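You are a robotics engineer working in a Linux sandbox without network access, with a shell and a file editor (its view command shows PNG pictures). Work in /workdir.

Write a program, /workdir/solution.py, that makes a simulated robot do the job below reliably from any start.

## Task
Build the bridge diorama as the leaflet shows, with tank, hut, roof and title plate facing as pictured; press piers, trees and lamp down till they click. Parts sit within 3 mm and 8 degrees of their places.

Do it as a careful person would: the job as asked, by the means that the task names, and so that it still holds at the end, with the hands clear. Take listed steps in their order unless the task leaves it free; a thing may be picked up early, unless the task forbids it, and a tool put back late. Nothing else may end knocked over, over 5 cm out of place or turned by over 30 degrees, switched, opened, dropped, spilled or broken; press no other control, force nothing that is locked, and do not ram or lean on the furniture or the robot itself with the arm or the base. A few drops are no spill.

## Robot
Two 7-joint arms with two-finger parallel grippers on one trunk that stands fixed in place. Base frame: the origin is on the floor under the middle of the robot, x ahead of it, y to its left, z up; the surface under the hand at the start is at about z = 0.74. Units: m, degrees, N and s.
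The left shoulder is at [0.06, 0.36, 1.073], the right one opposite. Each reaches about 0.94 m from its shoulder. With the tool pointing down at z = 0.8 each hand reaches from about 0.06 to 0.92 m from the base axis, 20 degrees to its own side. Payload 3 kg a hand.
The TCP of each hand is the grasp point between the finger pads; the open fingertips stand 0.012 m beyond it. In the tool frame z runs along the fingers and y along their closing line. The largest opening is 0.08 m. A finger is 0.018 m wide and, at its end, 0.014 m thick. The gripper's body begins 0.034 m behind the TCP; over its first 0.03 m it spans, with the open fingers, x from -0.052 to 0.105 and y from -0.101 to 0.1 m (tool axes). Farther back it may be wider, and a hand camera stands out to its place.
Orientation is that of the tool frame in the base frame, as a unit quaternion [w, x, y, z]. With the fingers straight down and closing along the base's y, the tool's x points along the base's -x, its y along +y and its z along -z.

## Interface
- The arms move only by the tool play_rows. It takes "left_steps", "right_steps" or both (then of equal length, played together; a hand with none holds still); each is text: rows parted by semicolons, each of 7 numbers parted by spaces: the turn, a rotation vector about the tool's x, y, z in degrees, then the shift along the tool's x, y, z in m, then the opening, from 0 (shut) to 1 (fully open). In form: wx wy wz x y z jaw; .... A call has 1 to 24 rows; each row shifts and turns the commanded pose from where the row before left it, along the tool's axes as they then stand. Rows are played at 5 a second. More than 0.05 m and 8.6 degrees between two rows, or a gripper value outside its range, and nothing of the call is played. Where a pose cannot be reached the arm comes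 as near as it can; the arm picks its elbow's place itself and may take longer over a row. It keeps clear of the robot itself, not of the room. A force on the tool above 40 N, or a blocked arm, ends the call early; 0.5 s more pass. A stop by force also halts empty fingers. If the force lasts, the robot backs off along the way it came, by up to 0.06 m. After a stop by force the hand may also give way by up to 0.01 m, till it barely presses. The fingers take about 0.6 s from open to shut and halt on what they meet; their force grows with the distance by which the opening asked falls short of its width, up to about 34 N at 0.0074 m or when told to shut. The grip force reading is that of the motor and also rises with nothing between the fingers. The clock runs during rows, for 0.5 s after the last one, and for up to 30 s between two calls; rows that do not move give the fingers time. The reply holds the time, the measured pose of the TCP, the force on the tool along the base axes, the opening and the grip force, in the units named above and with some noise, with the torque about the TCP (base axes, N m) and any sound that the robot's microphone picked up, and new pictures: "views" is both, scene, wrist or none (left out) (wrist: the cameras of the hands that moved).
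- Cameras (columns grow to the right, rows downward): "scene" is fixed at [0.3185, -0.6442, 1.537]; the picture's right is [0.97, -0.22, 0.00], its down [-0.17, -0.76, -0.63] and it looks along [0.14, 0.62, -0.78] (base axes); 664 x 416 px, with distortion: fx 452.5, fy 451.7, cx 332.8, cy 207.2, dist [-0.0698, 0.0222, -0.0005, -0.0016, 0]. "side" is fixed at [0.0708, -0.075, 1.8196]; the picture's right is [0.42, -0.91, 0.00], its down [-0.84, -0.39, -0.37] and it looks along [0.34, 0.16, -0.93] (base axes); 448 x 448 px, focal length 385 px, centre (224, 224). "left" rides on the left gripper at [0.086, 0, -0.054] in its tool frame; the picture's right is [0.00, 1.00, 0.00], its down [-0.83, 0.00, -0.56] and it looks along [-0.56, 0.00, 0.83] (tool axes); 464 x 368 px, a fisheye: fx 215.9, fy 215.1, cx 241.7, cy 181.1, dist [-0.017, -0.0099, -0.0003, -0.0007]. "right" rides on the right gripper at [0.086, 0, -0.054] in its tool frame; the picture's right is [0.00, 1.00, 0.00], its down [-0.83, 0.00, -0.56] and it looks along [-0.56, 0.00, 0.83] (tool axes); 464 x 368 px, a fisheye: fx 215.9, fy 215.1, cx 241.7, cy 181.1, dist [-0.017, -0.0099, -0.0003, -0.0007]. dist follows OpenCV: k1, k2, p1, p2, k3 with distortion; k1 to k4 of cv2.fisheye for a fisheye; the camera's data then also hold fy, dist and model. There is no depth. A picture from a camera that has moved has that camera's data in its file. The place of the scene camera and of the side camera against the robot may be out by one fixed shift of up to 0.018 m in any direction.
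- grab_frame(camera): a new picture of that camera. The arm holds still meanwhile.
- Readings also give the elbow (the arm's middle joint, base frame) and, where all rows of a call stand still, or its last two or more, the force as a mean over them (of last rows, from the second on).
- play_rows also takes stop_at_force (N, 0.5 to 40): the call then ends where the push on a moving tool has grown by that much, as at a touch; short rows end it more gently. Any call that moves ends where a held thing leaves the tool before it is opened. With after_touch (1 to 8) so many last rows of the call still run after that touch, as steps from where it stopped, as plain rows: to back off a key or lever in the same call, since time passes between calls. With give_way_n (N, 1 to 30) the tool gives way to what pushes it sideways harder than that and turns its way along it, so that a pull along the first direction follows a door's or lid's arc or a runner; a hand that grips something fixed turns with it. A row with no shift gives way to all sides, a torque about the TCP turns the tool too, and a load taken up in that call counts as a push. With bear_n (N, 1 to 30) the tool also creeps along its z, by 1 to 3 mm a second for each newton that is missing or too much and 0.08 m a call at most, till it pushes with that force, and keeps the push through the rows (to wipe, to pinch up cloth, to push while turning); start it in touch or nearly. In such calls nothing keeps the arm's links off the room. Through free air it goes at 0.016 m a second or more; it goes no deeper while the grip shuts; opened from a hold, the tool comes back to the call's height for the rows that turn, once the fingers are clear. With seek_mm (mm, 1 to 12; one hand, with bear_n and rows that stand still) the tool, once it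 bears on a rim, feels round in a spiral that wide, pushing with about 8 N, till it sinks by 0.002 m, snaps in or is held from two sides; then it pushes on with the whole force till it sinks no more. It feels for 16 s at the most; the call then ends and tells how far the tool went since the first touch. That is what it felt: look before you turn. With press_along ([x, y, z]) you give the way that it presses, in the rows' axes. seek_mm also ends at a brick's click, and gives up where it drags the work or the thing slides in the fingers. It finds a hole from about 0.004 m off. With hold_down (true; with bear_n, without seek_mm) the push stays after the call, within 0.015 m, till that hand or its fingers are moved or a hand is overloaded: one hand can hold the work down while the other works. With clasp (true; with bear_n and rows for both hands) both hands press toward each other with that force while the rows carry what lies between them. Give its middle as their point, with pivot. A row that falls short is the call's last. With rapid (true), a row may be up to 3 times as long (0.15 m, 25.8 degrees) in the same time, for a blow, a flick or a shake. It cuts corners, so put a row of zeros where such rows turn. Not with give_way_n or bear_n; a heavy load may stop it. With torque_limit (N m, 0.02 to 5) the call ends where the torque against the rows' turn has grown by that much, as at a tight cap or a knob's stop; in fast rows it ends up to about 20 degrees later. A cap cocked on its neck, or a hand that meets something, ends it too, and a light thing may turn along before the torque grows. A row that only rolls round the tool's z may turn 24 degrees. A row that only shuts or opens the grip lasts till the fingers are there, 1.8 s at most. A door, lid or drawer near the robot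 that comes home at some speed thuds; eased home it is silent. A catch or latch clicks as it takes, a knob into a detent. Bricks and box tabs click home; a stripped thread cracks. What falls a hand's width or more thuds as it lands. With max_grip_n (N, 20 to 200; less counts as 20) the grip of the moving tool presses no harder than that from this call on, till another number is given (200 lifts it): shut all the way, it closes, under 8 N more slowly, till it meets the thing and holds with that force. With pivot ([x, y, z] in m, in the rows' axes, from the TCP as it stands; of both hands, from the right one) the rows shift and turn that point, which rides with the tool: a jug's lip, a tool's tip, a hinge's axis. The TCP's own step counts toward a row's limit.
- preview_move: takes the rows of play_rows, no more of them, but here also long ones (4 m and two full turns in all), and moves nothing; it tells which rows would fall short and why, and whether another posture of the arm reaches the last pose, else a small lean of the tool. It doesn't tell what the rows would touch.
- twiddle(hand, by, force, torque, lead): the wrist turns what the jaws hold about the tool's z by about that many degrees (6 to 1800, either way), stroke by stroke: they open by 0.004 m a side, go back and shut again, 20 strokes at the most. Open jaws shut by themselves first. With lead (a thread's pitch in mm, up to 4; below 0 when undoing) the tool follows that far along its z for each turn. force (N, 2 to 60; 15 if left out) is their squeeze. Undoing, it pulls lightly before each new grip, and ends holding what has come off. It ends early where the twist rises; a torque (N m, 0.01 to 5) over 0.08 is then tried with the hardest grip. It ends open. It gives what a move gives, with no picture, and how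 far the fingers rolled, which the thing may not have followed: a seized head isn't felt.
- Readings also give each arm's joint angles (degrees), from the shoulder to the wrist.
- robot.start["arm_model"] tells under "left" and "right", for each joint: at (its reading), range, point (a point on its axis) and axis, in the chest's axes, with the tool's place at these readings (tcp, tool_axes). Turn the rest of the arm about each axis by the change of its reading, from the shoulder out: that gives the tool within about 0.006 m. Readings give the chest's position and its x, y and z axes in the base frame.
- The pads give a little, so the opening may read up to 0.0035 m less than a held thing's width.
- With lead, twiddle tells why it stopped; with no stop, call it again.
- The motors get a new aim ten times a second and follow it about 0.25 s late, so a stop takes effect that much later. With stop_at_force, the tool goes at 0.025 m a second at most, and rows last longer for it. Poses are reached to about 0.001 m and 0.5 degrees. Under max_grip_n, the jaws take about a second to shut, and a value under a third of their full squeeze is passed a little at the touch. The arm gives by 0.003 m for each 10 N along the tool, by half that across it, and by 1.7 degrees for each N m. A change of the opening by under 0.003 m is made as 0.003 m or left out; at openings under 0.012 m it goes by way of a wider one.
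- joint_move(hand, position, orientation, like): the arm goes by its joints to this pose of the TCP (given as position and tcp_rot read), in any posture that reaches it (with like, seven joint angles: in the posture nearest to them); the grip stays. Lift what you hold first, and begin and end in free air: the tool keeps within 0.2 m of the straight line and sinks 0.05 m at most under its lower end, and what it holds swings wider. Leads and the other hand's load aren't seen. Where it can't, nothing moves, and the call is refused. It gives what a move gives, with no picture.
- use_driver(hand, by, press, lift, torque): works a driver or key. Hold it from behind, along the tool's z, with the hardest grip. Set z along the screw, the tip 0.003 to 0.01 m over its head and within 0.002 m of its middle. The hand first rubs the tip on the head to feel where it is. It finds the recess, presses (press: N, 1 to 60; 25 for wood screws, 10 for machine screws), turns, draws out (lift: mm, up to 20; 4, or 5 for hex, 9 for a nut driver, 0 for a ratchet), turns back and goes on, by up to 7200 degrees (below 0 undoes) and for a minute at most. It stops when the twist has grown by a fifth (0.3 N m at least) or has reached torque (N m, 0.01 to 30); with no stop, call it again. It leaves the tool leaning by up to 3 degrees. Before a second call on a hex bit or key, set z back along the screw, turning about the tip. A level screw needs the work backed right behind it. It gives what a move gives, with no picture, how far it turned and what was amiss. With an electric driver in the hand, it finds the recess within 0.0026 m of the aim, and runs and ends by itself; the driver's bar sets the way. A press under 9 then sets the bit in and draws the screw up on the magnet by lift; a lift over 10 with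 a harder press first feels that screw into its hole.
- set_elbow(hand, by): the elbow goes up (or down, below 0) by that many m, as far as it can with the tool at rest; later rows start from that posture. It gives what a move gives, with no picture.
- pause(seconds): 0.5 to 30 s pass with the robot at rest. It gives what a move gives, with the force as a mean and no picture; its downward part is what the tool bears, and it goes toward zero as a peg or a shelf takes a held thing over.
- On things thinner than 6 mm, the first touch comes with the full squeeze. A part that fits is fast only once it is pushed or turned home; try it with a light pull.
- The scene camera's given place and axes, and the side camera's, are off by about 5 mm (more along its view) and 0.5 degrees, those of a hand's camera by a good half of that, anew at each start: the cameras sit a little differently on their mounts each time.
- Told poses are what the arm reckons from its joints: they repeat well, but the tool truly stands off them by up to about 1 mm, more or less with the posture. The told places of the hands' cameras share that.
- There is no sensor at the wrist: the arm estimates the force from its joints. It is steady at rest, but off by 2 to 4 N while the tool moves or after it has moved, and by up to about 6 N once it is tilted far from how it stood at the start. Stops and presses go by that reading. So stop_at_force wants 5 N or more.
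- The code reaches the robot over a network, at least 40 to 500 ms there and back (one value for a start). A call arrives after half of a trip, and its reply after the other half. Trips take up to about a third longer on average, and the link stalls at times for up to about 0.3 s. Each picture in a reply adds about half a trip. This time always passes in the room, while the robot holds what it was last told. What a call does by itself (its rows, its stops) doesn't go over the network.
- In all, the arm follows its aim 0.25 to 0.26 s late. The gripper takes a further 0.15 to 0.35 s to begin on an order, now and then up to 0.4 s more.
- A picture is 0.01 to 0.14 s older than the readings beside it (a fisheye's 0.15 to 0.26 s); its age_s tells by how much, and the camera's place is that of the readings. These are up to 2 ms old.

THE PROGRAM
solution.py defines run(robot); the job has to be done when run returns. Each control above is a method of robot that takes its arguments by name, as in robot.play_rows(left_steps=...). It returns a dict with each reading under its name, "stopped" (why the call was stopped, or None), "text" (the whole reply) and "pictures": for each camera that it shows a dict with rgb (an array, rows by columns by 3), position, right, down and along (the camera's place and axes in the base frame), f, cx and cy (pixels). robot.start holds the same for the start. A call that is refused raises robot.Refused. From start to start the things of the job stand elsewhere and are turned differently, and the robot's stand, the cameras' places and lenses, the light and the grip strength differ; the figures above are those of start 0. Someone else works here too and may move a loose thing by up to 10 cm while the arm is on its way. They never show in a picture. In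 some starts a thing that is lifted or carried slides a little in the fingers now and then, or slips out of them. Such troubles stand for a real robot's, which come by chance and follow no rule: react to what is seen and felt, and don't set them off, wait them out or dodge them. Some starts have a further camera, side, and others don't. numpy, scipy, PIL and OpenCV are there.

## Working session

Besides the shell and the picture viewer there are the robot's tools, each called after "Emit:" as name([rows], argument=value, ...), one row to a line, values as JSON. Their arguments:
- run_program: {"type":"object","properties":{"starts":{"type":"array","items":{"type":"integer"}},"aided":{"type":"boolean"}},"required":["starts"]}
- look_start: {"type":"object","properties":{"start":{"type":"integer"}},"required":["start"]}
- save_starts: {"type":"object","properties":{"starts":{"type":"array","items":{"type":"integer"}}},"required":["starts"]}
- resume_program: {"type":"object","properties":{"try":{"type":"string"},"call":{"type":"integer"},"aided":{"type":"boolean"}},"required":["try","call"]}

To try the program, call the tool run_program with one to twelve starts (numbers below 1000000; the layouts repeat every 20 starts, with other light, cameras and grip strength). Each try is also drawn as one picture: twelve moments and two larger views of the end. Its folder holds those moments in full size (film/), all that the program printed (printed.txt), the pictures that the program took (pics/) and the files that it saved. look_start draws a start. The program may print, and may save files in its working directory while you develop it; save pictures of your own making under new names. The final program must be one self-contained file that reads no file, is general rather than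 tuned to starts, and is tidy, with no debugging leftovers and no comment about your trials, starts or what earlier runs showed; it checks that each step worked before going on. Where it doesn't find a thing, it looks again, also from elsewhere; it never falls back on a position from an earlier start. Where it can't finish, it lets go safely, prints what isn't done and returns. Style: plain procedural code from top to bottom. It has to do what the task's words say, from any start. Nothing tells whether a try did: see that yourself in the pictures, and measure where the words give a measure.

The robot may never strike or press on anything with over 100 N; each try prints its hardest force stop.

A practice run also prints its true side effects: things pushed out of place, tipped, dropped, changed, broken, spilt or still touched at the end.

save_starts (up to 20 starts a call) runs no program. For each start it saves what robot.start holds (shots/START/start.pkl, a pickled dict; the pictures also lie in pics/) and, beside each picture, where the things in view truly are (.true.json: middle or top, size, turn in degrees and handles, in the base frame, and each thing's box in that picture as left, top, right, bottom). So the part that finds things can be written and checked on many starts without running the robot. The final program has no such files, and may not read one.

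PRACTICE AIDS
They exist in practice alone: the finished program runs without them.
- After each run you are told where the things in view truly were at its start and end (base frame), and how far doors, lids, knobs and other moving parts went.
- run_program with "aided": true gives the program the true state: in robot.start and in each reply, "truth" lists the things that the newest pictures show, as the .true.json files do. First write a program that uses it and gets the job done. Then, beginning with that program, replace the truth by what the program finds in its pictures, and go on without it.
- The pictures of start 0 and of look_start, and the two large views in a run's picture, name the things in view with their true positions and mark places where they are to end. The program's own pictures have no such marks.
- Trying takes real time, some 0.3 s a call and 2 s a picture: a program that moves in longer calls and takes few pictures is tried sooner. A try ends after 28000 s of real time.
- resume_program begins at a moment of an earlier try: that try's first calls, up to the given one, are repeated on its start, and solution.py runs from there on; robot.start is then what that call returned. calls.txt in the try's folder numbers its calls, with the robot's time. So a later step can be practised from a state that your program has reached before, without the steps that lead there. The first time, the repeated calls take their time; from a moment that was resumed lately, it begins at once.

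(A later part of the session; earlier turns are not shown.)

```bash
cd /workdir; cat src/34_find.py
```

```text
# ---------------------------------------------------------------- finding things

FLAT_BONUS = 0.05
# Heights (mm) of what a part can lie flat on: the table, the water, the rims in it, the banks.
LEVELS = (0, 12.7, 18.7, 42)


def level_grid(x0, x1, y0, y1, cell, height=TABLE):
    x, y = np.mgrid[x0:x1:cell, y0:y1:cell]
    return np.stack([x, y, np.full_like(x, height)], -1)


def square_grid(centre, half, cell):
    half = math.ceil(half / cell) * cell
    return level_grid(centre[0] - half, centre[0] + half + cell / 2, centre[1] - half,
                      centre[1] + half + cell / 2, cell, centre[2])


def covered(view, things, grid, only=None):
    """The cells of a level grid that things cover in a view; with only, their solids of these materials."""
    mask, eye = np.zeros(grid.shape[:2], np.uint8), camera(view)[:3, 3]
    cell = grid[1, 0, 0] - grid[0, 0, 0]
    for thing in things:
        for (material, _), corners in zip(SOLIDS[thing.kind], SHAPES[thing.kind].solids):
            if only is None or material.split()[0] in only:
                cells = (on_level(view, apply(thing.pose, corners) - eye, grid[0, 0, 2]) - grid[0, 0]) / cell
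                cv2.fillConvexPoly(mask, cv2.convexHull((16 * cells[:, 1::-1]).astype(np.int32)), 1, shift=4)
    return mask


def grown(mask, cells):
    return cv2.dilate(mask, cv2.getStructuringElement(cv2.MORPH_ELLIPSE, (2 * cells + 1,) * 2))


def evidence(view, materials, grid, known):
    """How much a grid's cells look like any of the materials, and which are seen past the known things."""
    pixels = project(view, grid)
    seen = usable(view, pixels) & (grown(covered(view, known + fingers(view), grid), 1) == 0)
    tone = tones(view, sample(view.rgb, pixels))
    like = np.max([likeness(tone, MATERIALS.index(name)) for name in materials], axis=0)
    if "table" not in materials:
        like = like * (1 - likeness(tone, 0))
    return (like * seen).astype(np.float32), seen


def overview(views, materials, grid, known):
    """The evidence of several views together; near views count most."""
    total, weights = 0, 1e-3
    for view in views:
        like, seen = evidence(view, materials, grid, known)
        weight = seen * np.linalg.norm(grid - camera(view)[:3, 3], axis=2) ** -4
        total, weights = total + like * weight, weights + weight
    return (total / weights).astype(np.float32), weights > 1e-2


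def balance_white(views):
    """Takes the table's colour in each camera as its white."""
    for hand in HANDS:
        grid = level_grid(0.42, 0.7, -0.55, 0.55, 0.01)
        pixels = [(view, project(view, grid)) for view in views if view.hand == hand]
        colours = np.concatenate([sample(view.rgb, at)[usable(view, at)] for view, at in pixels])
        arms[hand].white = np.median(colours[colours.sum(1) > np.median(colours.sum(1))], axis=0)
        for spread in (0.03, 0.015, 0.01):
            warmth, greenness, brightness = tones(pixels[0][0], colours)
            arms[hand].white = colours[(np.hypot(warmth, greenness) < spread) & (brightness > -0.45)].mean(0)


def measure_table(views):
    """Finds the table's front and back edges and its left end; walls stand behind and to the left."""
    grid = level_grid(0.1, 1.3, -0.75, 1.1, 0.005)
    bare = overview(views, ["table"], grid, [])[0]
    patches = ndimage.label(ndimage.binary_opening(bare > 0.6, iterations=3))[0]
    top = patches == np.bincount(patches[patches > 0]).argmax()
    world.front, world.back = grid[top.sum(1) > 15, 0, 0][[0, -1]]
    world.right, world.left = grid[0, top.sum(0) > 15, 1][[0, -1]]


def resting(kind, attitude, x, y):
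    """The pose of a thing that lies on the table in this attitude, with its middle over x, y."""
    shape = SHAPES[kind]
    middle = apply(attitude, shape.middle)
    return frame((x - middle[0], y - middle[1], TABLE - apply(attitude, shape.vertices)[:, 2].min())) @ attitude


def settled(kind, pose):
    """The pose in which a part would lie still on a level surface, righted from this one."""
    shape = SHAPES[kind]
    up = max((pose[:3, :3] @ rest[2, :3] for rest in stable_attitudes(shape)), key=lambda axis: axis[2])
    righting = Rotation.align_vectors((0, 0, 1), up)[0].as_matrix()
    x, y, z = apply(pose, shape.middle)
    flat = resting(kind, frame(axes=righting @ pose[:3, :3]), x, y)
    return min((shift(z=level) @ flat for level in LEVELS), key=lambda lying: abs(apply(lying, shape.middle)[2] - z))


def middle_of(thing):
    return apply(thing.pose, SHAPES[thing.kind].middle)


def variants(kind, pose):
    """The poses that are the same as this one for a part of this kind."""
    count = SYMMETRY.get(kind, 1)
    return [pose @ turn("z", 360 * i / count) for i in range(count)]


def nearest_variant(kind, pose, like):
    """The pose that is the same as this one for a part of this kind and most like another."""
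    change, count = inv(pose) @ like, SYMMETRY.get(kind, 1)
    angle = math.degrees(math.atan2(change[1, 0] - change[0, 1], change[0, 0] + change[1, 1]))
    return pose @ turn("z", angle if count > 2 else round(angle * count / 360) * 360 / count)


def both_ways(pose):
    return [pose, pose @ turn("z", 180)]


def mismatch(kind, pose, like):
    """By how many mm or degrees two poses of a part differ."""
    return max(apart(nearest_variant(kind, pose, like), like))


def clearest(views, point, known, count=3):
    """The nearest views that show a point."""
    def shows(view):
        pixel = project(view, np.array([point]))
        return (usable(view, pixel)[0] and trace(view, pixel, known + fingers(view))[0][0]
                > np.linalg.norm(point - camera(view)[:3, 3]) - 0.02)
    return sorted(filter(shows, views), key=lambda view: np.linalg.norm(camera(view)[:3, 3] - point))[:count]


def match_outline(kind, rests, views, centre, reach, known):
    """Scores and poses at which a kind's outline matches the pictures near a point, best first."""
    radius, materials = SHAPES[kind].radius, LOOKS[kind].split()
    cell, half = max(1.5 * MM, radius / 45), 1.25 * radius + 10 * MM
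    patch, whole = square_grid(centre, half, cell), square_grid(centre, half + reach, cell)
    pictures = [evidence(view, materials, whole, known)[0] for view in views]
    found = []
    for rest in rests:
        scan = []
        for yaw in range(0, 360, 6 if radius > 0.06 else 10):
            thing, total = Record(kind=kind, pose=resting(kind, turn("z", yaw) @ rest, *centre[:2])), 0
            for view, picture in zip(views, pictures):
                inside = covered(view, [thing], patch, materials)
                ring = grown(inside, 4) - grown(inside, 1)
                stencil = inside / (inside.sum() + 1) - ring / (ring.sum() + 1)
                total = total + cv2.matchTemplate(picture, stencil.astype(np.float32), cv2.TM_CCORR) / len(views)
            step = whole[np.unravel_index(total.argmax(), total.shape)] - patch[0, 0]
            scan.append((total.max(), frame(step) @ thing.pose))
        scores = np.array([score for score, _ in scan])
        found += [scan[i] for i in np.flatnonzero(scores == ndimage.maximum_filter1d(scores, 7, mode="wrap"))[:6]]
    return sorted(found, key=lambda entry: -entry[0])


def agreement(thing, views):
    """How well the pixels on and round a thing show the materials that they should, from 0 to 1."""
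    shape = SHAPES[thing.kind]
    points = apply(thing.pose, shape.skin[::len(shape.skin) // 700 + 1])
    likes, materials = [], []
    for view in views:
        pixels = project(view, points) + np.random.default_rng(0).normal(0, 3, (len(points), 2))
        _, material, _, index = trace(view, pixels, scene_for(view, thing))
        like = likeness(tones(view, sample(view.rgb, pixels[None])[0]), material)
        own = usable(view, pixels) & (index <= 0)
        likes, materials = np.r_[likes, like[own]], np.r_[materials, material[own]]
    weights = (np.bincount(materials.astype(int), minlength=1) + 10.0)[materials.astype(int)] ** -0.7
    return (likes * weights).sum() / max(weights.sum(), 2)


def rank(thing, poses, views, *freedom):
    """Quality and pose of each guess at a thing's pose after fitting it to the views, best first."""
    ranked = []
    for pose in poses:
        guess = Record(name=thing.name, kind=thing.kind, pose=pose)
        ranked.append((math.sqrt(refine(guess, views, *freedom) * agreement(guess, views)), guess.pose))
    return sorted(ranked, key=lambda entry: -entry[0])


def rank_fallen(thing, poses, views):
    """Like rank, for a part that may lie in any way; to lie flat is likelier, and to lean on nothing is not."""
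    loose = rank(thing, poses, views, FALLEN)
    flat = rank(thing, [settled(thing.kind, pose) for _, pose in loose[:5]], views)
    ranked = [(quality + FLAT_BONUS, pose) for quality, pose in flat]
    ranked += [(quality - 2 * FLAT_BONUS * (room_round(thing, pose) > 8 * MM), pose) for quality, pose in loose]
    return sorted(ranked, key=lambda entry: -entry[0])


def nudged(pose):
    """A pose and its near neighbours, so that a fit does not stay caught on the wrong edges."""
    return [pose] + [frame(axis * (1, 1, 0) * step * MM) @ pose for axis in pose[:3, :3].T if abs(axis[2]) < 0.6
                     for step in (-5, -2.5, 2.5, 5)]


def others(thing):
    return [other_thing for other_thing in world.things if other_thing.name != thing.name and not other_thing.lost]


def loose_parts():
    return [thing for thing in world.things if thing.kind not in FIXTURES and thing.seat is None]


def likely_places(thing, views, around=None, reach=0.15):
    """The middles of patches in a thing's colours that no other known thing accounts for, best first."""
    kind, known = thing.kind, others(thing)
    size, cell = min(SHAPES[kind].radius, 0.1), 3 * MM
    grid = level_grid(world.front, world.back, world.right, world.left - 0.015, cell, TABLE + min(size / 3, 0.03))
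    like = overview(views, ["paper"] if kind == "leaflet" else LOOKS[kind].split(), grid, known)[0]
    bare, seen = overview(views, ["table"], grid, known)
    crowd = cv2.GaussianBlur(seen * (1 - bare), (0, 0), size / cell) * (kind not in FIXTURES)
    blobs, places = cv2.GaussianBlur(like, (0, 0), size / cell / 3) / (crowd + 0.05), []
    centre, reach = ((0, 0, 0), WORKSPACE) if around is None else (around, reach)
    blobs[np.linalg.norm((grid - centre)[..., :2], axis=2) > reach] = 0
    while len(places) < 10 and blobs.max() > 0.4:
        places.append(grid[np.unravel_index(blobs.argmax(), blobs.shape)])
        blobs[np.linalg.norm(grid - places[-1], axis=2) < size] = 0
    return places


def search(thing, views, *where):
    """The ranked guesses at the pose of a thing that rests on the table in one of its usual ways."""
    kind, known, matches = thing.kind, others(thing), []
    for centre in likely_places(thing, views, *where):
        near = clearest(views, centre, known)
        if near:
            leeway = 0.15 if kind == "leaflet" else 0.7 * min(SHAPES[kind].radius, 0.1)
            for _ in range(1 + (kind in FIXTURES)):
                found = match_outline(kind, USUAL_RESTS.get(kind, [UPRIGHT]), near, centre, leeway, known)
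                centre = np.r_[middle_of(Record(kind=kind, pose=found[0][1]))[:2], centre[2]]
                leeway = 0.03
            matches.append((found, near))
    best = max([found[0][0] for found, _ in matches], default=0)
    ranked = [entry for found, near in matches for entry in
              rank(thing, [pose for score, pose in found if score > max(0.7 * best, 0.2)], near)]
    return sorted(ranked, key=lambda entry: -entry[0])


def occupancy(thing, views, voxels):
    """How much the views speak for (1) or against (-1) a thing filling each voxel."""
    total, count = 0, 0
    for view in views:
        pixels = np.mgrid[:view.rgb.shape[1]:1.5, :view.rgb.shape[0]:1.5].T
        reach, material = (found.reshape(pixels.shape[:2]) for found in
                           trace(view, pixels.reshape(-1, 2), others(thing) + fingers(view))[:2])
        tone = tones(view, sample(view.rgb, pixels))
        like = np.max([likeness(tone, MATERIALS.index(name)) for name in LOOKS[thing.kind].split()], axis=0)
        expected = np.max([likeness(tone, np.roll(material, step, (0, 1))) for step in product((-1, 0, 1), repeat=2)], 0)
        at = project(view, voxels.reshape(len(voxels), -1, 3))
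        seen = usable(view, at) & (np.linalg.norm(voxels - camera(view)[:3, 3], axis=3).reshape(at.shape[:2])
                                   < sample(reach.astype(np.float32), at / 1.5) + 2 * MM)
        total, count = total + seen * sample((like - expected).astype(np.float32), at / 1.5), count + seen
    return np.where(count > 0, total / (count + 1), -0.3).reshape(voxels.shape[:3])


def search_fallen(thing, views, around):
    """The ranked guesses at the pose of a thing that may lie in any way, on the table or on other things."""
    shape, cell, rng = SHAPES[thing.kind], 3 * MM, np.random.default_rng(0)
    voxels = square_grid(np.r_[around[:2], TABLE], 0.17, cell)[:, :, None] + np.outer(np.arange(-2, 36), (0, 0, cell))
    field = occupancy(thing, views, voxels)
    chance = ndimage.gaussian_filter(np.maximum(field - 0.2, 0), shape.radius / cell / 4).ravel() ** 3 + 1e-30
    places = voxels.reshape(-1, 3)[rng.choice(len(chance), 1200, p=chance / chance.sum())]
    turns, skin = Rotation.random(1200, rng).as_matrix(), shape.skin[::len(shape.skin) // 120 + 1] - shape.middle

    def fill(places, turns):
        points = (skin @ turns.swapaxes(1, 2) + places[:, None] - voxels[0, 0, 0]) / cell
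        return ndimage.map_coordinates(field, np.moveaxis(points, 2, 0), order=1, cval=-0.5).mean(1)

    scores = fill(places, turns)
    for spread in np.geomspace(0.4, 0.03, 120):
        moved = places + rng.normal(0, spread * 0.015, places.shape)
        turned = Rotation.from_rotvec(rng.normal(0, spread * rng.random((len(places), 1)), places.shape)).as_matrix() @ turns
        tried = fill(moved, turned)
        better = tried > scores
        places[better], turns[better], scores[better] = moved[better], turned[better], tried[better]
    poses = []
    for i in np.argsort(-scores)[:400]:
        pose = frame(places[i], turns[i]) @ frame(-shape.middle)
        if len(poses) < 24 and scores[i] > 0.6 * scores.max() and all(mismatch(thing.kind, pose, kept) > 25 for kept in poses):
            poses.append(pose)
    return rank_fallen(thing, poses, views)


def in_sight(thing, view):
    """The share of a thing that a view would show."""
    skin = SHAPES[thing.kind].skin
    pixels = project(view, apply(thing.pose, skin[::len(skin) // 80 + 1]))
    return np.mean(usable(view, pixels) & (trace(view, pixels, scene_for(view, thing))[3] <= 0))


def marks_shown(thing, view):
    """How much a view speaks for or against a thing's strokes being where its pose puts them."""
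    *edges, strokes = MARKS[thing.kind]
    along = np.arange(min(strokes) - 1, max(strokes) + 1, 0.5)
    points = apply(thing.pose, np.array([[(x, *across) for x in along] for across in np.linspace(*edges, 7)]) * MM)
    pixels = project(view, points)
    reach, _, normal, _ = trace(view, pixels[3], scene_for(view, thing))
    toward_eye = camera(view)[:3, 3] - points[3]
    seen = (usable(view, pixels[3]) & (reach > np.linalg.norm(toward_eye, axis=1) - 0.5 * MM)
            & ((normal * unit(toward_eye)).sum(1) > 0.35))
    if seen.mean() < 0.5:
        return 0
    darkness = -np.log(sample(view.rgb, pixels).sum(2) + 5).mean(0)
    pattern = np.exp(-(along[:, None] - strokes) ** 2).sum(1)
    darkness, pattern = (unit(seen * (ndimage.gaussian_filter1d(line, 1.5) - ndimage.gaussian_filter1d(line, 5)) + 1e-9)
                         for line in (darkness, pattern))
    return (max(np.roll(pattern, step) @ darkness for step in range(-4, 5)) - 0.45) * seen.mean()


def lookalikes(thing, views):
    """A thing in each of the poses that could be taken for its present one, fitted to the views."""
    shape, guesses = SHAPES[thing.kind], []
    changes = [UPRIGHT] + LOOKALIKES.get(thing.kind, [])
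    for tumble, change in product([UPRIGHT] + TUMBLES.get(thing.kind, []) * thing.tumbled, changes):
        pose = thing.pose @ frame(shape.middle) @ tumble @ frame(-shape.middle) @ change
        guess = Record(name=thing.name, kind=thing.kind, pose=pose, quality=0)
        if thing.tumbled:
            guess.quality, guess.pose = rank_fallen(thing, [pose], views)[0]
        elif len(changes) == 2:
            lowest, low = (apply(T, shape.vertices)[:, 2].min() for T in (thing.pose, pose))
            guess.pose = frame((0, 0, lowest - low)) @ pose
            refine(guess, views)
        guesses.append(guess)
    return guesses


def settle_facing(thing, views):
    """Gives a thing that of its look-alike poses which the pixels favour; tells whether they do so clearly."""
    guesses = lookalikes(thing, views)
    scores = np.array([500.0 * len(views) * guess.quality for guess in guesses])
    for view in views:
        corners = np.concatenate([project(view, apply(guess.pose, SHAPES[thing.kind].vertices)) for guess in guesses])
        (left, top), (right, bottom) = corners.min(0), corners.max(0)
        pixels = np.mgrid[left:right:1.5, top:bottom:1.5].reshape(2, -1).T
        tone = tones(view, sample(view.rgb, pixels[None])[0])
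        scores += [likeness(tone, trace(view, pixels, scene_for(view, guess))[1]) @ usable(view, pixels)
                   + (300 * marks_shown(guess, view) if thing.kind in MARKS else 0) for guess in guesses]
    thing.pose = guesses[scores.argmax()].pose
    return all(mismatch(thing.kind, guess.pose, thing.pose) < 20
               for guess, score in zip(guesses, scores) if score > scores.max() - 35)


def map_clutter(views):
    """Points on whatever else stands on the table, carved out of the space through which bare table shows."""
    cell, layers = 0.01, 15
    grid = level_grid(world.front + 0.02, world.back + 0.05, -0.8, world.left - 0.02, cell)
    carved, strange = np.zeros((*grid.shape[:2], layers), bool), np.zeros(grid.shape[:2])
    for view in views:
        bare, seen = evidence(view, ["table"], grid, world.things)
        strange += seen * (1 - 2 * bare)
        patches = ndimage.label(ndimage.binary_opening(bare > 0.6, np.ones((3, 3))))[0]
        bare = ((patches > 0) & (np.bincount(patches.ravel())[patches] > 60)).astype(np.float32)
        eye = camera(view)[:3, 3]
        for layer in range(layers):
            beyond = on_level(view, grid + (0, 0, layer * cell) - eye) - grid[0, 0]
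            carved[..., layer] |= sample(bare, beyond[..., 1::-1] / cell) > 0.6
    footprint = ndimage.binary_opening((strange > 1.2) & ~carved[..., 0], np.ones((2, 2)))
    footprint = footprint | ndimage.binary_closing(footprint, iterations=3)
    solid = ndimage.binary_dilation(footprint[..., None] & (np.cumsum(carved, axis=2) == 0))
    world.clutter = np.argwhere(solid & ~ndimage.binary_erosion(solid)) * cell + grid[0, 0]


def unclutter(part):
    """Forgets clutter that was mapped where a part turns out to lie."""
    distance = cKDTree(apply(part.pose, SHAPES[part.kind].skin)[:, :2]).query(world.clutter[:, :2])[0]
    if distance.min(initial=FAR) < 5 * MM:
        world.clutter = world.clutter[distance > 25 * MM]
```

```bash
cd /workdir; cat src/40_arm.py src/45_look.py
```

```text
# ---------------------------------------------------------------- arm kinematics and clearance

POSTURE_WEIGHTS = np.array([0.3, 0.1, 1.0, 0.0, 0.5, 0.0, 0.0])
STRETCHED_ELBOW = math.radians(30)
LONGEST_SWING = 1.4
PARKED = np.array([-0.3, -0.55, 0, 2.3, 0, 1.0, 0])
HAND_BALLS = np.array([(0, 0, -260, 60), (0, 0, -200, 60), (0, 0, -140, 60), (0, 0, -78, 56),
                       (0, 68, -72, 48), (0, -68, -72, 48), (0, -70, -140, 35),
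                       (93, 0, -66, 24)]) * MM


def forward(hand, q):
    """Tool poses, joint places and joint axes for a batch of postures."""
    arm = arms[hand]
    R, t = np.tile(np.eye(3), (len(q), 1, 1)), np.zeros((len(q), 3))
    joints, axes = np.zeros((2, len(q), 7, 3))
    for i in range(7):
        joints[:, i], axes[:, i] = R @ arm.points[i] + t, R @ arm.axes[i]
        K = np.cross(np.eye(3), arm.axes[i])
        angle = (q[:, i] - arm.zero[i])[:, None, None]
        R = R @ (np.eye(3) + np.sin(angle) * K + (1 - np.cos(angle)) * (K @ K))
        t = joints[:, i] - R @ arm.points[i]
    T = np.tile(np.eye(4), (len(q), 1, 1))
    T[:, :3, :3], T[:, :3, 3] = R, t
    return T @ arm.tool, joints, axes


def strain(hand, q):
    """How awkward postures are, and the slope of that."""
    low, high = arms[hand].limits
    near = np.maximum(0, q - high + 0.4) - np.maximum(0, low + 0.4 - q)
    return (POSTURE_WEIGHTS * q * q + 12 * near * near).sum(-1), 2 * POSTURE_WEIGHTS * q + 24 * near


def inverse(hand, targets, q, rounds=25, ease=0.0):
    """Postures near q that reach the targets, and their strain (infinite where none does)."""
    low, high = arms[hand].limits
    for k in range(rounds):
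        T, joints, axes = forward(hand, q)
        error = np.c_[targets[:, :3, 3] - T[:, :3, 3], 0.3 * rotvec(targets[:, :3, :3] @ T[:, :3, :3].swapaxes(1, 2))]
        Jt = np.concatenate([np.cross(axes, T[:, None, :3, 3] - joints), 0.3 * axes], 2)
        J = Jt.swapaxes(1, 2)
        relief = np.clip(-ease * strain(hand, q)[1], -0.1, 0.1)[..., None] * (k < rounds - 6)
        step = relief + Jt @ np.linalg.solve(J @ Jt + 2e-4 * np.eye(6), error[..., None] - J @ relief)
        q = q + step[..., 0] * 0.4 / np.maximum(0.4, np.abs(step).max(1))
        if ease and k < rounds / 3:
            middle = (low[6] + high[6]) / 2
            q[:, 6] = middle + (q[:, 6] - middle + math.pi) % (2 * math.pi) - math.pi
            q[:, :6] = np.clip(q[:, :6], low[:6] + 0.06, high[:6] - 0.06)
        else:
            q = np.clip(q, low + 0.06, high - 0.06)
    return q, np.where(np.linalg.norm(error, axis=1) < MM, strain(hand, q)[0], np.inf)


def postures(hand, targets):
    """The easiest posture for each target pose, and its strain."""
    targets = np.repeat(np.array(targets), 3, axis=0)
    offset = targets[:, :3, 3] - arms[hand].points[0]
    seeds = np.tile([[0, 0.3, 0, 2.2, roll, 0.7, 0] for roll in (-1, 0, 1)], (len(targets) // 3, 1))
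    seeds[:, 0] = -SIDE[hand] * np.arctan2(offset[:, 1], offset[:, 0])
    q, cost = inverse(hand, targets, seeds, rounds=50, ease=0.08)
    best = cost.reshape(-1, 3).argmin(1) + np.arange(0, len(cost), 3)
    return q[best], cost[best]


def arm_balls(hand, q):
    """Centres and radii of balls: four up to the elbow, eight down to the flange, then on hand and load."""
    T, joints, axes = forward(hand, q)
    shoulder, bend, elbow, wrist = joints[:, [0, 2, 3, 4]].transpose(1, 0, 2)
    links = [shoulder - (0, 0, 0.27), shoulder - (0, 0, 0.14), shoulder, (shoulder + bend) / 2, elbow,
             (2 * elbow + wrist) / 3, (elbow + 2 * wrist) / 3, wrist + 0.05 * axes[:, 5],
             wrist - 0.05 * axes[:, 5]]
    riders = np.r_[HAND_BALLS, [(0, side * (arms[hand].jaw * 0.04 + 0.011), -0.006, 0.024) for side in BOTH]]
    load = arms[hand].load
    if load:
        skin = SHAPES[load.kind].skin
        riders = np.r_[riders, [(*point, 0.006) for point in apply(inv(load.held), skin[::len(skin) // 40])]]
    riding = riders[:, :3] @ T[:, :3, :3].swapaxes(1, 2) + T[:, None, :3, 3]
    return (np.concatenate([np.stack(links, 1), riding], 1),
            np.r_[0.11, 0.1, 0.11, 0.09, 0.11, 0.1, 0.1, 0.075, 0.075, riders[:, 3]])


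def other(hand):
    return HANDS[hand == "left"]


def obstacles(without=None):
    """Points on all that stands on the table."""
    return np.concatenate([world.clutter] + [apply(thing.pose, SHAPES[thing.kind].skin) for thing in
                                             world.things if thing.name != getattr(without, "name", None) and not thing.hand])


def arm_clearance(hand, q, tree, in_transit=False, beside=PARKED):
    """Least room round an arm per posture, the other arm standing beside it; in transit also round the hand."""
    centres, radii = arm_balls(hand, q)
    own = np.linalg.norm(centres[:, 9:17, None] - centres[:, None, :4], axis=3) - radii[9:17, None] - radii[:4]
    span = slice(4, None if in_transit else 12)
    room = np.minimum(tree.query(centres[:, span], distance_upper_bound=0.2)[0], centres[:, span, 2] - TABLE)
    walls = (np.array([world.back, world.left]) + 0.01 - centres[:, span, :2]).min(2)
    room = np.minimum(room, walls) - radii[span]
    if in_transit and arms[hand].load:
        room = np.c_[room, centres[:, -1, :2] - (world.front, world.right)]
    theirs, their_radii = arm_balls(other(hand), np.atleast_2d(beside))
    between = np.linalg.norm(centres[:, 4:, None] - theirs[:, None], axis=3) - radii[4:, None] - their_radii
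    return np.minimum.reduce([room.min(1), between.min((1, 2)) - 0.01, own.min((1, 2)) + 0.02])


# ---------------------------------------------------------------- moving

def tool_pose(hand):
    w, x, y, z = world.reading[hand + "_tcp_rot"]
    return frame(world.reading[hand + "_position"], Rotation.from_quat([x, y, z, w]).as_matrix())


def take_reading(reply):
    world.reading = reply
    for hand in HANDS:
        arms[hand].q = np.radians(reply[hand + "_joint angles"])


def take_reply(hand, reply):
    """Notes what a move has reported; returns why the arm stopped early, if it did."""
    take_reading(reply)
    world.heard += str(reply.get("heard", ""))
    if reply["stopped"]:
        arms[hand].aim = tool_pose(hand)
        if arms[hand].load and "left the tool" in reply["stopped"]:
            raise Trouble(f"the {arms[hand].load.kind} has slipped out of the fingers")
    return reply["stopped"]


def play(hand, rows, **options):
    """Plays rows and follows the commanded pose; returns why the arm stopped early, if it did."""
    arm = arms[hand]
    for i in range(0, len(rows), 24):
        text = ";".join(" ".join(f"{v:.6f}" for v in (*np.degrees(row[3:]), *row[:3], arm.jaw))
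                        for row in rows[i:i + 24])
        try:
            reply = world.robot.play_rows(**{hand + "_steps": text}, **options)
        except world.robot.Refused as refusal:
            raise Trouble(f"the {hand} arm refused a move") from refusal
        if take_reply(hand, reply):
            return reply["stopped"]
        for row in rows[i:i + 24]:
            arm.aim = arm.aim @ twist(row)
    return None


def glide(hand, *targets, step=0.03, rest=1, **options):
    """Moves the tool along straight lines through the targets."""
    rows, at = [], arms[hand].aim
    for target in targets:
        way, spin = target[:3, 3] - at[:3, 3], rotvec(inv(at) @ target)
        count = int(max(np.linalg.norm(way) / step, np.linalg.norm(spin) / 0.13)) + 1
        for _ in range(count):
            rows.append(np.r_[at[:3, :3].T @ way, spin] / count)
            at = at @ twist(rows[-1])
    return play(hand, rows + [np.zeros(6)] * rest, **options)


def set_jaws(hand, millimetres):
    arms[hand].jaw = min(1.0, millimetres / 80)
    play(hand, [np.zeros(6)])


def swing(hand, q, target):
    """One move by the joints; a move that the robot refuses is made in two halves or, if short, straight."""
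    arm = arms[hand]
    x, y, z, w = Rotation.from_matrix(target[:3, :3]).as_quat().tolist()
    try:
        reply = world.robot.joint_move(hand=hand, position=target[:3, 3].tolist(),
                                       orientation=[w, x, y, z], like=np.degrees(q).tolist())
        arm.aim = target
        stopped = take_reply(hand, reply)
    except world.robot.Refused:
        if np.abs(q - arm.q).max() > 0.4:
            half = (q + arm.q) / 2
            swing(hand, half, forward(hand, half[None])[0][0])
            return swing(hand, q, target)
        stopped = glide(hand, target)
    if stopped or apart(tool_pose(hand), target)[0] > 5:
        arm.aim = tool_pose(hand)
        raise Trouble(f"the {hand} arm was stopped on its way")


def route(hand, goal, beside=PARKED):
    """Postures that lead the arm to the goal posture with room to spare, or None."""
    start, tree = arms[hand].q, cKDTree(obstacles())
    low, high = arms[hand].limits

    def raised(q, height):
        lifted, cost = inverse(hand, shift(0, 0, height) @ forward(hand, q[None])[0], q[None])
        leaned = q - np.array([0, 1, 0, 0.3, 0, -0.7, 0]) * height / 450
        return lifted[0] if np.isfinite(cost[0]) else np.clip(leaned, low + 0.06, high - 0.06)

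    def free(i, j):
        count = int(np.abs(stops[j] - stops[i]).max() / 0.06) + 3
        growth = np.linspace(0, 0.004 * count, count)
        wanted = np.minimum(0.03, np.minimum(room[i] + growth, room[j] + growth[::-1])) - 0.003
        return (arm_clearance(hand, np.linspace(stops[i], stops[j], count), tree, True, beside) > wanted).all()

    stops = np.array([start, goal])
    room = np.minimum(0.03, arm_clearance(hand, stops, tree, True, beside))
    room -= 0.3 * np.abs(room) + 0.002
    if free(0, 1):
        return [goal]
    stops = np.array([start, goal] + [raised(q, height) for height in (50, 110, 200, 320)
                                      for q in (start, goal, (start + goal) / 2)])
    stops = np.r_[stops, np.clip(stops[8:] + np.random.default_rng(0).normal(0, 0.4, (6, 6, 7)),
                                 low + 0.1, high - 0.1).reshape(-1, 7)]
    room = np.r_[room, [0.03] * (len(stops) - 2)]
    legs = 0.6 + np.linalg.norm((stops[:, None] - stops) * (1, 1, 1, 1, 0.6, 0.6, 0.3), axis=2)
    cramped = 2 + np.flatnonzero(arm_clearance(hand, stops[2:], tree, True, beside) < 0.03)
    legs[cramped] = legs[:, cramped] = legs[0, 1] = legs[1, 0] = np.inf
    proven = set()
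    while True:
        lengths, toward_goal = dijkstra(legs, indices=1, return_predecessors=True)
        if np.isinf(lengths[0]):
            return None
        way = [0]
        while way[-1] != 1:
            way.append(toward_goal[way[-1]])
        for i, j in zip(way, way[1:]):
            if (i, j) not in proven and not free(i, j):
                legs[i, j] = legs[j, i] = np.inf
                break
            proven.add((i, j))
        else:
            return list(stops[way[1:]])


def follow_route(hand, q, target):
    """Goes to a posture by swings that are short enough to keep to the planned way."""
    way = route(hand, q, arms[other(hand)].q)
    if way is None:
        raise Trouble(f"the {hand} arm has no free way")
    vias = [via for start, end in zip([arms[hand].q] + way, way)
            for via in np.linspace(start, end, int(np.abs(end - start).max() / LONGEST_SWING) + 2)[1:]]
    for via in vias[:-1]:
        swing(hand, via, forward(hand, via[None])[0][0])
    swing(hand, q, target)


def park(hand):
    """Folds an arm up on its own side, out of the other's way."""
    if not arms[hand].parked:
        q = np.r_[PARKED[:6], arms[hand].q[6].clip(-2.5, 1.0)]
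        follow_route(hand, q, forward(hand, q[None])[0][0])
        arms[hand].parked = True


def travel(hand, q, target):
    """Takes the tool to a pose in free air, in the posture q."""
    park(other(hand))
    arms[hand].parked = False
    follow_route(hand, q, target)


def set_up(robot):
    start = robot.start
    world.robot, world.heard, world.things = robot, "", []
    world.doubt, world.dice = 0, np.random.default_rng(0)
    for hand in HANDS:
        model, chest = start["arm_model"][hand], np.array(start["chest position"])
        axes = Rotation.from_matrix(np.array(model["tool_axes"]).T).as_matrix()
        arms[hand] = Record(zero=np.radians(model["at"]), limits=np.radians(model["range"]).T,
                            points=model["point"] + chest, axes=unit(model["axis"]),
                            tool=frame(model["tcp"] + chest, axes), jaw=1.0, load=None, parked=False)
        arms[hand].limits[0, 3] = STRETCHED_ELBOW
    take_reading(start)
    for hand in HANDS:
        arm, picture = arms[hand], start["pictures"][hand]
        arm.aim = tool_pose(hand)
        arm.mount = arm.told_mount = inv(arm.aim) @ told_camera(picture)

# ---------------------------------------------------------------- looking

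SWEEP_HEIGHT = 1.06
SWEEP = [(0.42, 0.42, 30), (0.7, 0.42, 10), (0.7, 0.1, 10), (0.42, 0.1, 30)]
# Bearing, slants and distance of the views by which the cameras are calibrated.
BASE_VIEWS = [(60, (15, 26, 35), 0.25), (120, (35, 45), 0.17), (160, (15, 26, 35), 0.25),
              (200, (35, 45), 0.15), (240, (15, 26, 35), 0.25), (300, (26, 40), 0.2)]
SEEN_FROM_AFAR = 0.34
SEEN_FROM_NEAR = 0.38


def snapshot(hand):
    play(hand, [np.zeros(6)])
    view = make_view(hand, world.robot.grab_frame(camera=hand)["pictures"][hand])
    load = arms[hand].load
    if load:
        load.pose = view.tool @ inv(load.held)
    return view


def look_from(hands, poses):
    """A picture from the easiest of these tool poses, or None if none can be reached."""
    tree, choices = cKDTree(obstacles()), []
    for hand in hands if poses else []:
        q, cost = postures(hand, poses)
        cost = cost + 0.5 * np.abs(q - arms[hand].q).max(1) + 1.5 * arms[hand].parked
        free = np.isfinite(cost) & (arm_clearance(hand, q, tree, True) > 0.015)
        choices += [(cost[i], hand, q[i], poses[i]) for i in np.flatnonzero(free)]
    for _, hand, q, pose in sorted(choices, key=lambda choice: choice[0])[:4]:
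        if route(hand, q):
            travel(hand, q, pose)
            return snapshot(hand)
    return None


def look_at(point, bearings, slants, distance, hands=HANDS):
    """A picture of a point from one of these bearings and slants, past the leaflet."""
    poses = []
    for bearing, slant, tilt in product(bearings, slants, (26, 40)):
        axes = turn("z", bearing + 180) @ turn("y", tilt - slant) @ DOWN
        toward_eye = apply(turn("z", bearing) @ turn("y", slant), (0, 0, 1))
        line = apply(inv(world.leaflet.pose), point + np.outer(np.linspace(0, distance, 12), toward_eye))
        if outside(SHAPES["leaflet"], line).min() > 0.01:
            poses.append(frame(point + distance * toward_eye - apply(axes, arms["left"].mount[:3, 3])) @ axes)
    return look_from(hands, poses)


def sweep(offset=0):
    """Pictures of the whole table from above, by both hands."""
    views = [look_from([hand], [frame((x - offset, (y + offset) * SIDE[hand], SWEEP_HEIGHT + extra))
                                @ turn("y", pitch) @ DOWN for extra in (0, 0.05)])
             for hand in HANDS for x, y, pitch in SWEEP]
    return [view for view in views if view]


def find(kind, views, *where):
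    """Adds a thing of this kind to the known ones if the views show one that is not known yet."""
    thing = Record(kind=kind, name=len(world.things), hand=None, seat=None, lost=False, examined=False,
                   misses=0, handled=False, clicked=False, tumbled=False, sure=False)
    ranked = search(thing, views, *where)
    if ranked and ranked[0][0] > SEEN_FROM_AFAR * (0.75 if kind == "truss" else 1):
        thing.pose = ranked[0][1]
        world.things.append(thing)
        return thing
    return None


def look_for(kind, views):
    """Finds one more part of a kind, if need be by closer pictures of its likeliest places."""
    part = find(kind, views)
    for place in [] if part else likely_places(Record(kind=kind, name=None), views)[:3]:
        part = part or find(kind, all_round(place, [], 3, 0.24), place, 0.1)
    return part


def calibrate_on_base(views):
    """Adds near views of the base and calibrates the cameras on them; False if the base was moved meanwhile."""
    base = world.base
    near = [look_at(middle_of(base), (bearing - 20, bearing, bearing + 20), slants, distance, [hand])
            for hand, (bearing, slants, distance) in product(HANDS[::-1], BASE_VIEWS)]
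    near = [view for view in near if view]
    views += near
    calibrate(base, views)
    base.pose = rank(base, both_ways(base.pose), near)[0][1]
    calibrate(base, views)
    fits = [rank(base, [base.pose], [view])[0] for view in near]
    return all(quality > SEEN_FROM_AFAR and apart(pose, base.pose)[0] < 4 for quality, pose in fits)


def survey():
    """Finds the table, the base, the leaflet and the parts, and calibrates the cameras on the base."""
    world.back, world.left, world.base, world.leaflet = 1.3, 0.64, None, None
    world.clutter = level_grid(0.55, 1.3, -0.8, 0.8, 0.02, SWEEP_HEIGHT - 0.055).reshape(-1, 3)
    for hand in HANDS:
        glide(hand, frame((0, 0, max(0, SWEEP_HEIGHT - arms[hand].aim[2, 3]))) @ arms[hand].aim)
    views, offsets = [], [0, -0.1, 0.08]
    while offsets and not world.leaflet:
        views += sweep(offsets.pop(0))
        balance_white(views)
        measure_table(views)
        world.base = world.base or find("base", views)
        world.leaflet = world.base and find("leaflet", views, middle_of(world.base), 0.55)
    if not world.leaflet:
        raise Trouble("the base and its leaflet are not to be seen")
    map_clutter(views)
    for tries_left in (2, 1, 0):
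        if calibrate_on_base(views) or not tries_left:
            break
        for arm in arms.values():
            arm.mount = arm.told_mount
        views = sweep()
        world.base.pose = next((pose for _, pose in search(world.base, views)), world.base.pose)
        map_clutter(views)
    missing = sorted((kind for kind, *_ in STEPS), key=list(LOOKS).index)
    while True:
        missing = [kind for kind in missing if not find(kind, views)]
        if not missing or not offsets:
            break
        views += sweep(offsets.pop(0))
    for kind in missing:
        look_for(kind, views)
    map_clutter(views)


def follow_base(views):
    """Fits the base afresh, as the arm sees it from here; what sits on it goes along."""
    base, before = world.base, world.base.pose
    if refine(base, views) < 0.2:
        ranked = search(base, views, middle_of(base))
        found = ranked[0][1] if ranked and ranked[0][0] > SEEN_FROM_AFAR else before
        base.pose = min(both_ways(found), key=lambda pose: apart(pose, before)[1])
    for part in world.things:
        if part.seat is not None:
            part.pose = base.pose @ part.seat
    if np.max(apart(before, base.pose)) > 8:
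        raise Trouble("the base has been moved")


def spot_again(part, views):
    """Finds a part at its last place or, unless that was examined, near by; tells whether the views show it."""
    def merit(fit):
        return fit[0] - 0.004 * min(10, mismatch(part.kind, fit[1], part.pose))

    quality, pose = max(rank(part, nudged(part.pose), views), key=merit)
    skin = SHAPES[part.kind].skin
    last_place = cKDTree(apply(pose, skin))
    for _, rival in [] if part.examined else search(part, views, middle_of(part), 0.16)[:3]:
        overlaps = last_place.query(apply(rival, skin))[0].min() < 3 * MM
        if mismatch(part.kind, rival, pose) > 5 and (overlaps or quality < SEEN_FROM_NEAR + 0.1):
            quality, pose = max([(quality, pose)] + rank(part, nudged(rival), views), key=merit)
    if quality > SEEN_FROM_NEAR:
        part.sure = part.sure and mismatch(part.kind, pose, part.pose) < 10
        part.pose = pose
    return quality > SEEN_FROM_NEAR


def check_neighbours(part, view):
    """Follows the base and the loose parts near by that are no longer where they were."""
    if in_sight(world.base, view) > 0.4 and agreement(world.base, [view]) < 0.5:
        follow_base([view])
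    for thing in loose_parts():
        if (thing is not part and not thing.lost and np.linalg.norm(middle_of(thing) - view.tool[:3, 3]) < 0.22
                and in_sight(thing, view) > 0.8 and agreement(thing, [view]) < 0.4):
            spot_again(thing, [view])


def look_round(point, views, slants, distance):
    """Adds a picture of a point from a side that the views have not had yet."""
    taken = [unit((camera(view)[:3, 3] - point)[:2]) for view in views]
    bearings = [bearing for bearing in range(0, 360, 20)
                if all(side @ turn("z", bearing)[:2, 0] < 0.5 for side in taken)]
    view = look_at(point, bearings, slants, distance)
    views += [view] if view else []
    return view


def all_round(point, views, count, distance):
    """The views, filled up to a number with pictures of a point from other sides."""
    while len(views) < count and look_round(point, views, (30, 42), distance):
        pass
    return views


def make_sure(part, views):
    """Adds views of a part from more sides until it is clear which way it faces."""
    near = views[:1]
    while not part.sure and not settle_facing(part, views) and len(near) < 4:
        if not look_round(middle_of(part), near, (50, 60), 0.16):
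            break
        views.append(near[-1])
    part.sure = True


def examine(part, point):
    """Looks at a place from several sides; tells whether the part lies there, in whatever way."""
    point = np.r_[point[:2], TABLE + 0.01]
    views = all_round(point, [], 4, 0.24)
    views += all_round(point, [], 3 - len(views), 0.33)
    if len(views) < 2:
        return False
    found = [(quality + FLAT_BONUS, pose) for quality, pose in search(part, views, point, 0.2)[:1]]
    found += search_fallen(part, views, point)
    quality, pose = max(found, key=lambda entry: entry[0], default=(0, None))
    if quality > SEEN_FROM_NEAR:
        part.pose, part.lost, part.examined = pose, False, True
        part.sure, part.tumbled = False, part.kind in TUMBLES
        make_sure(part, views)
    return quality > SEEN_FROM_NEAR


def hunt(part):
    """Looks for a part that is not where it was: there, on the base, then over the whole table."""
    if not (examine(part, middle_of(part)) or examine(part, middle_of(world.base))
            or any(examine(part, place) for place in likely_places(part, sweep())[:4])):
        raise Trouble(f"a {part.kind} is not to be seen")


def look_over():
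    """Pictures of the diorama from all sides."""
    views = all_round(middle_of(world.base), [], 4, 0.24)
    follow_base(views)
    return views


def clearly_turned(part, views):
    """Whether the views show a part clearly facing another way than it should."""
    guess = Record(**vars(part))
    return settle_facing(guess, views) and mismatch(part.kind, guess.pose, part.pose) > 45


def sits_right(part, views):
    """Measures whether a part is at its seat; if not, it counts as lost."""
    as_seated = rank(part, [part.pose], views, IN_SEAT)[0][0]
    quality, pose = rank(part, nudged(part.pose), views, ANY_WAY)[0]
    middle = frame(SHAPES[part.kind].middle)
    distance, angle = apart(part.pose @ middle, pose @ middle)
    elsewhere = quality > as_seated + 0.04 and (distance > 2.3 or angle > 6)
    if as_seated < 0.3 or elsewhere or clearly_turned(part, views):
        part.pose, part.seat, part.lost = pose, None, True
    return not part.lost


def is_seated(part, hand, doubtful):
    """Checks a part that a hand has just left: by one picture, and in doubt from more sides."""
    views = [snapshot(hand)]
    follow_base(views)
    quality, pose = rank(part, nudged(part.pose), views)[0]
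    if (not doubtful and quality > SEEN_FROM_NEAR and mismatch(part.kind, pose, part.pose) < 1.5
            and not clearly_turned(part, views)):
        return True
    follow_base(all_round(middle_of(part), views, 3, 0.18))
    return sits_right(part, views)
```

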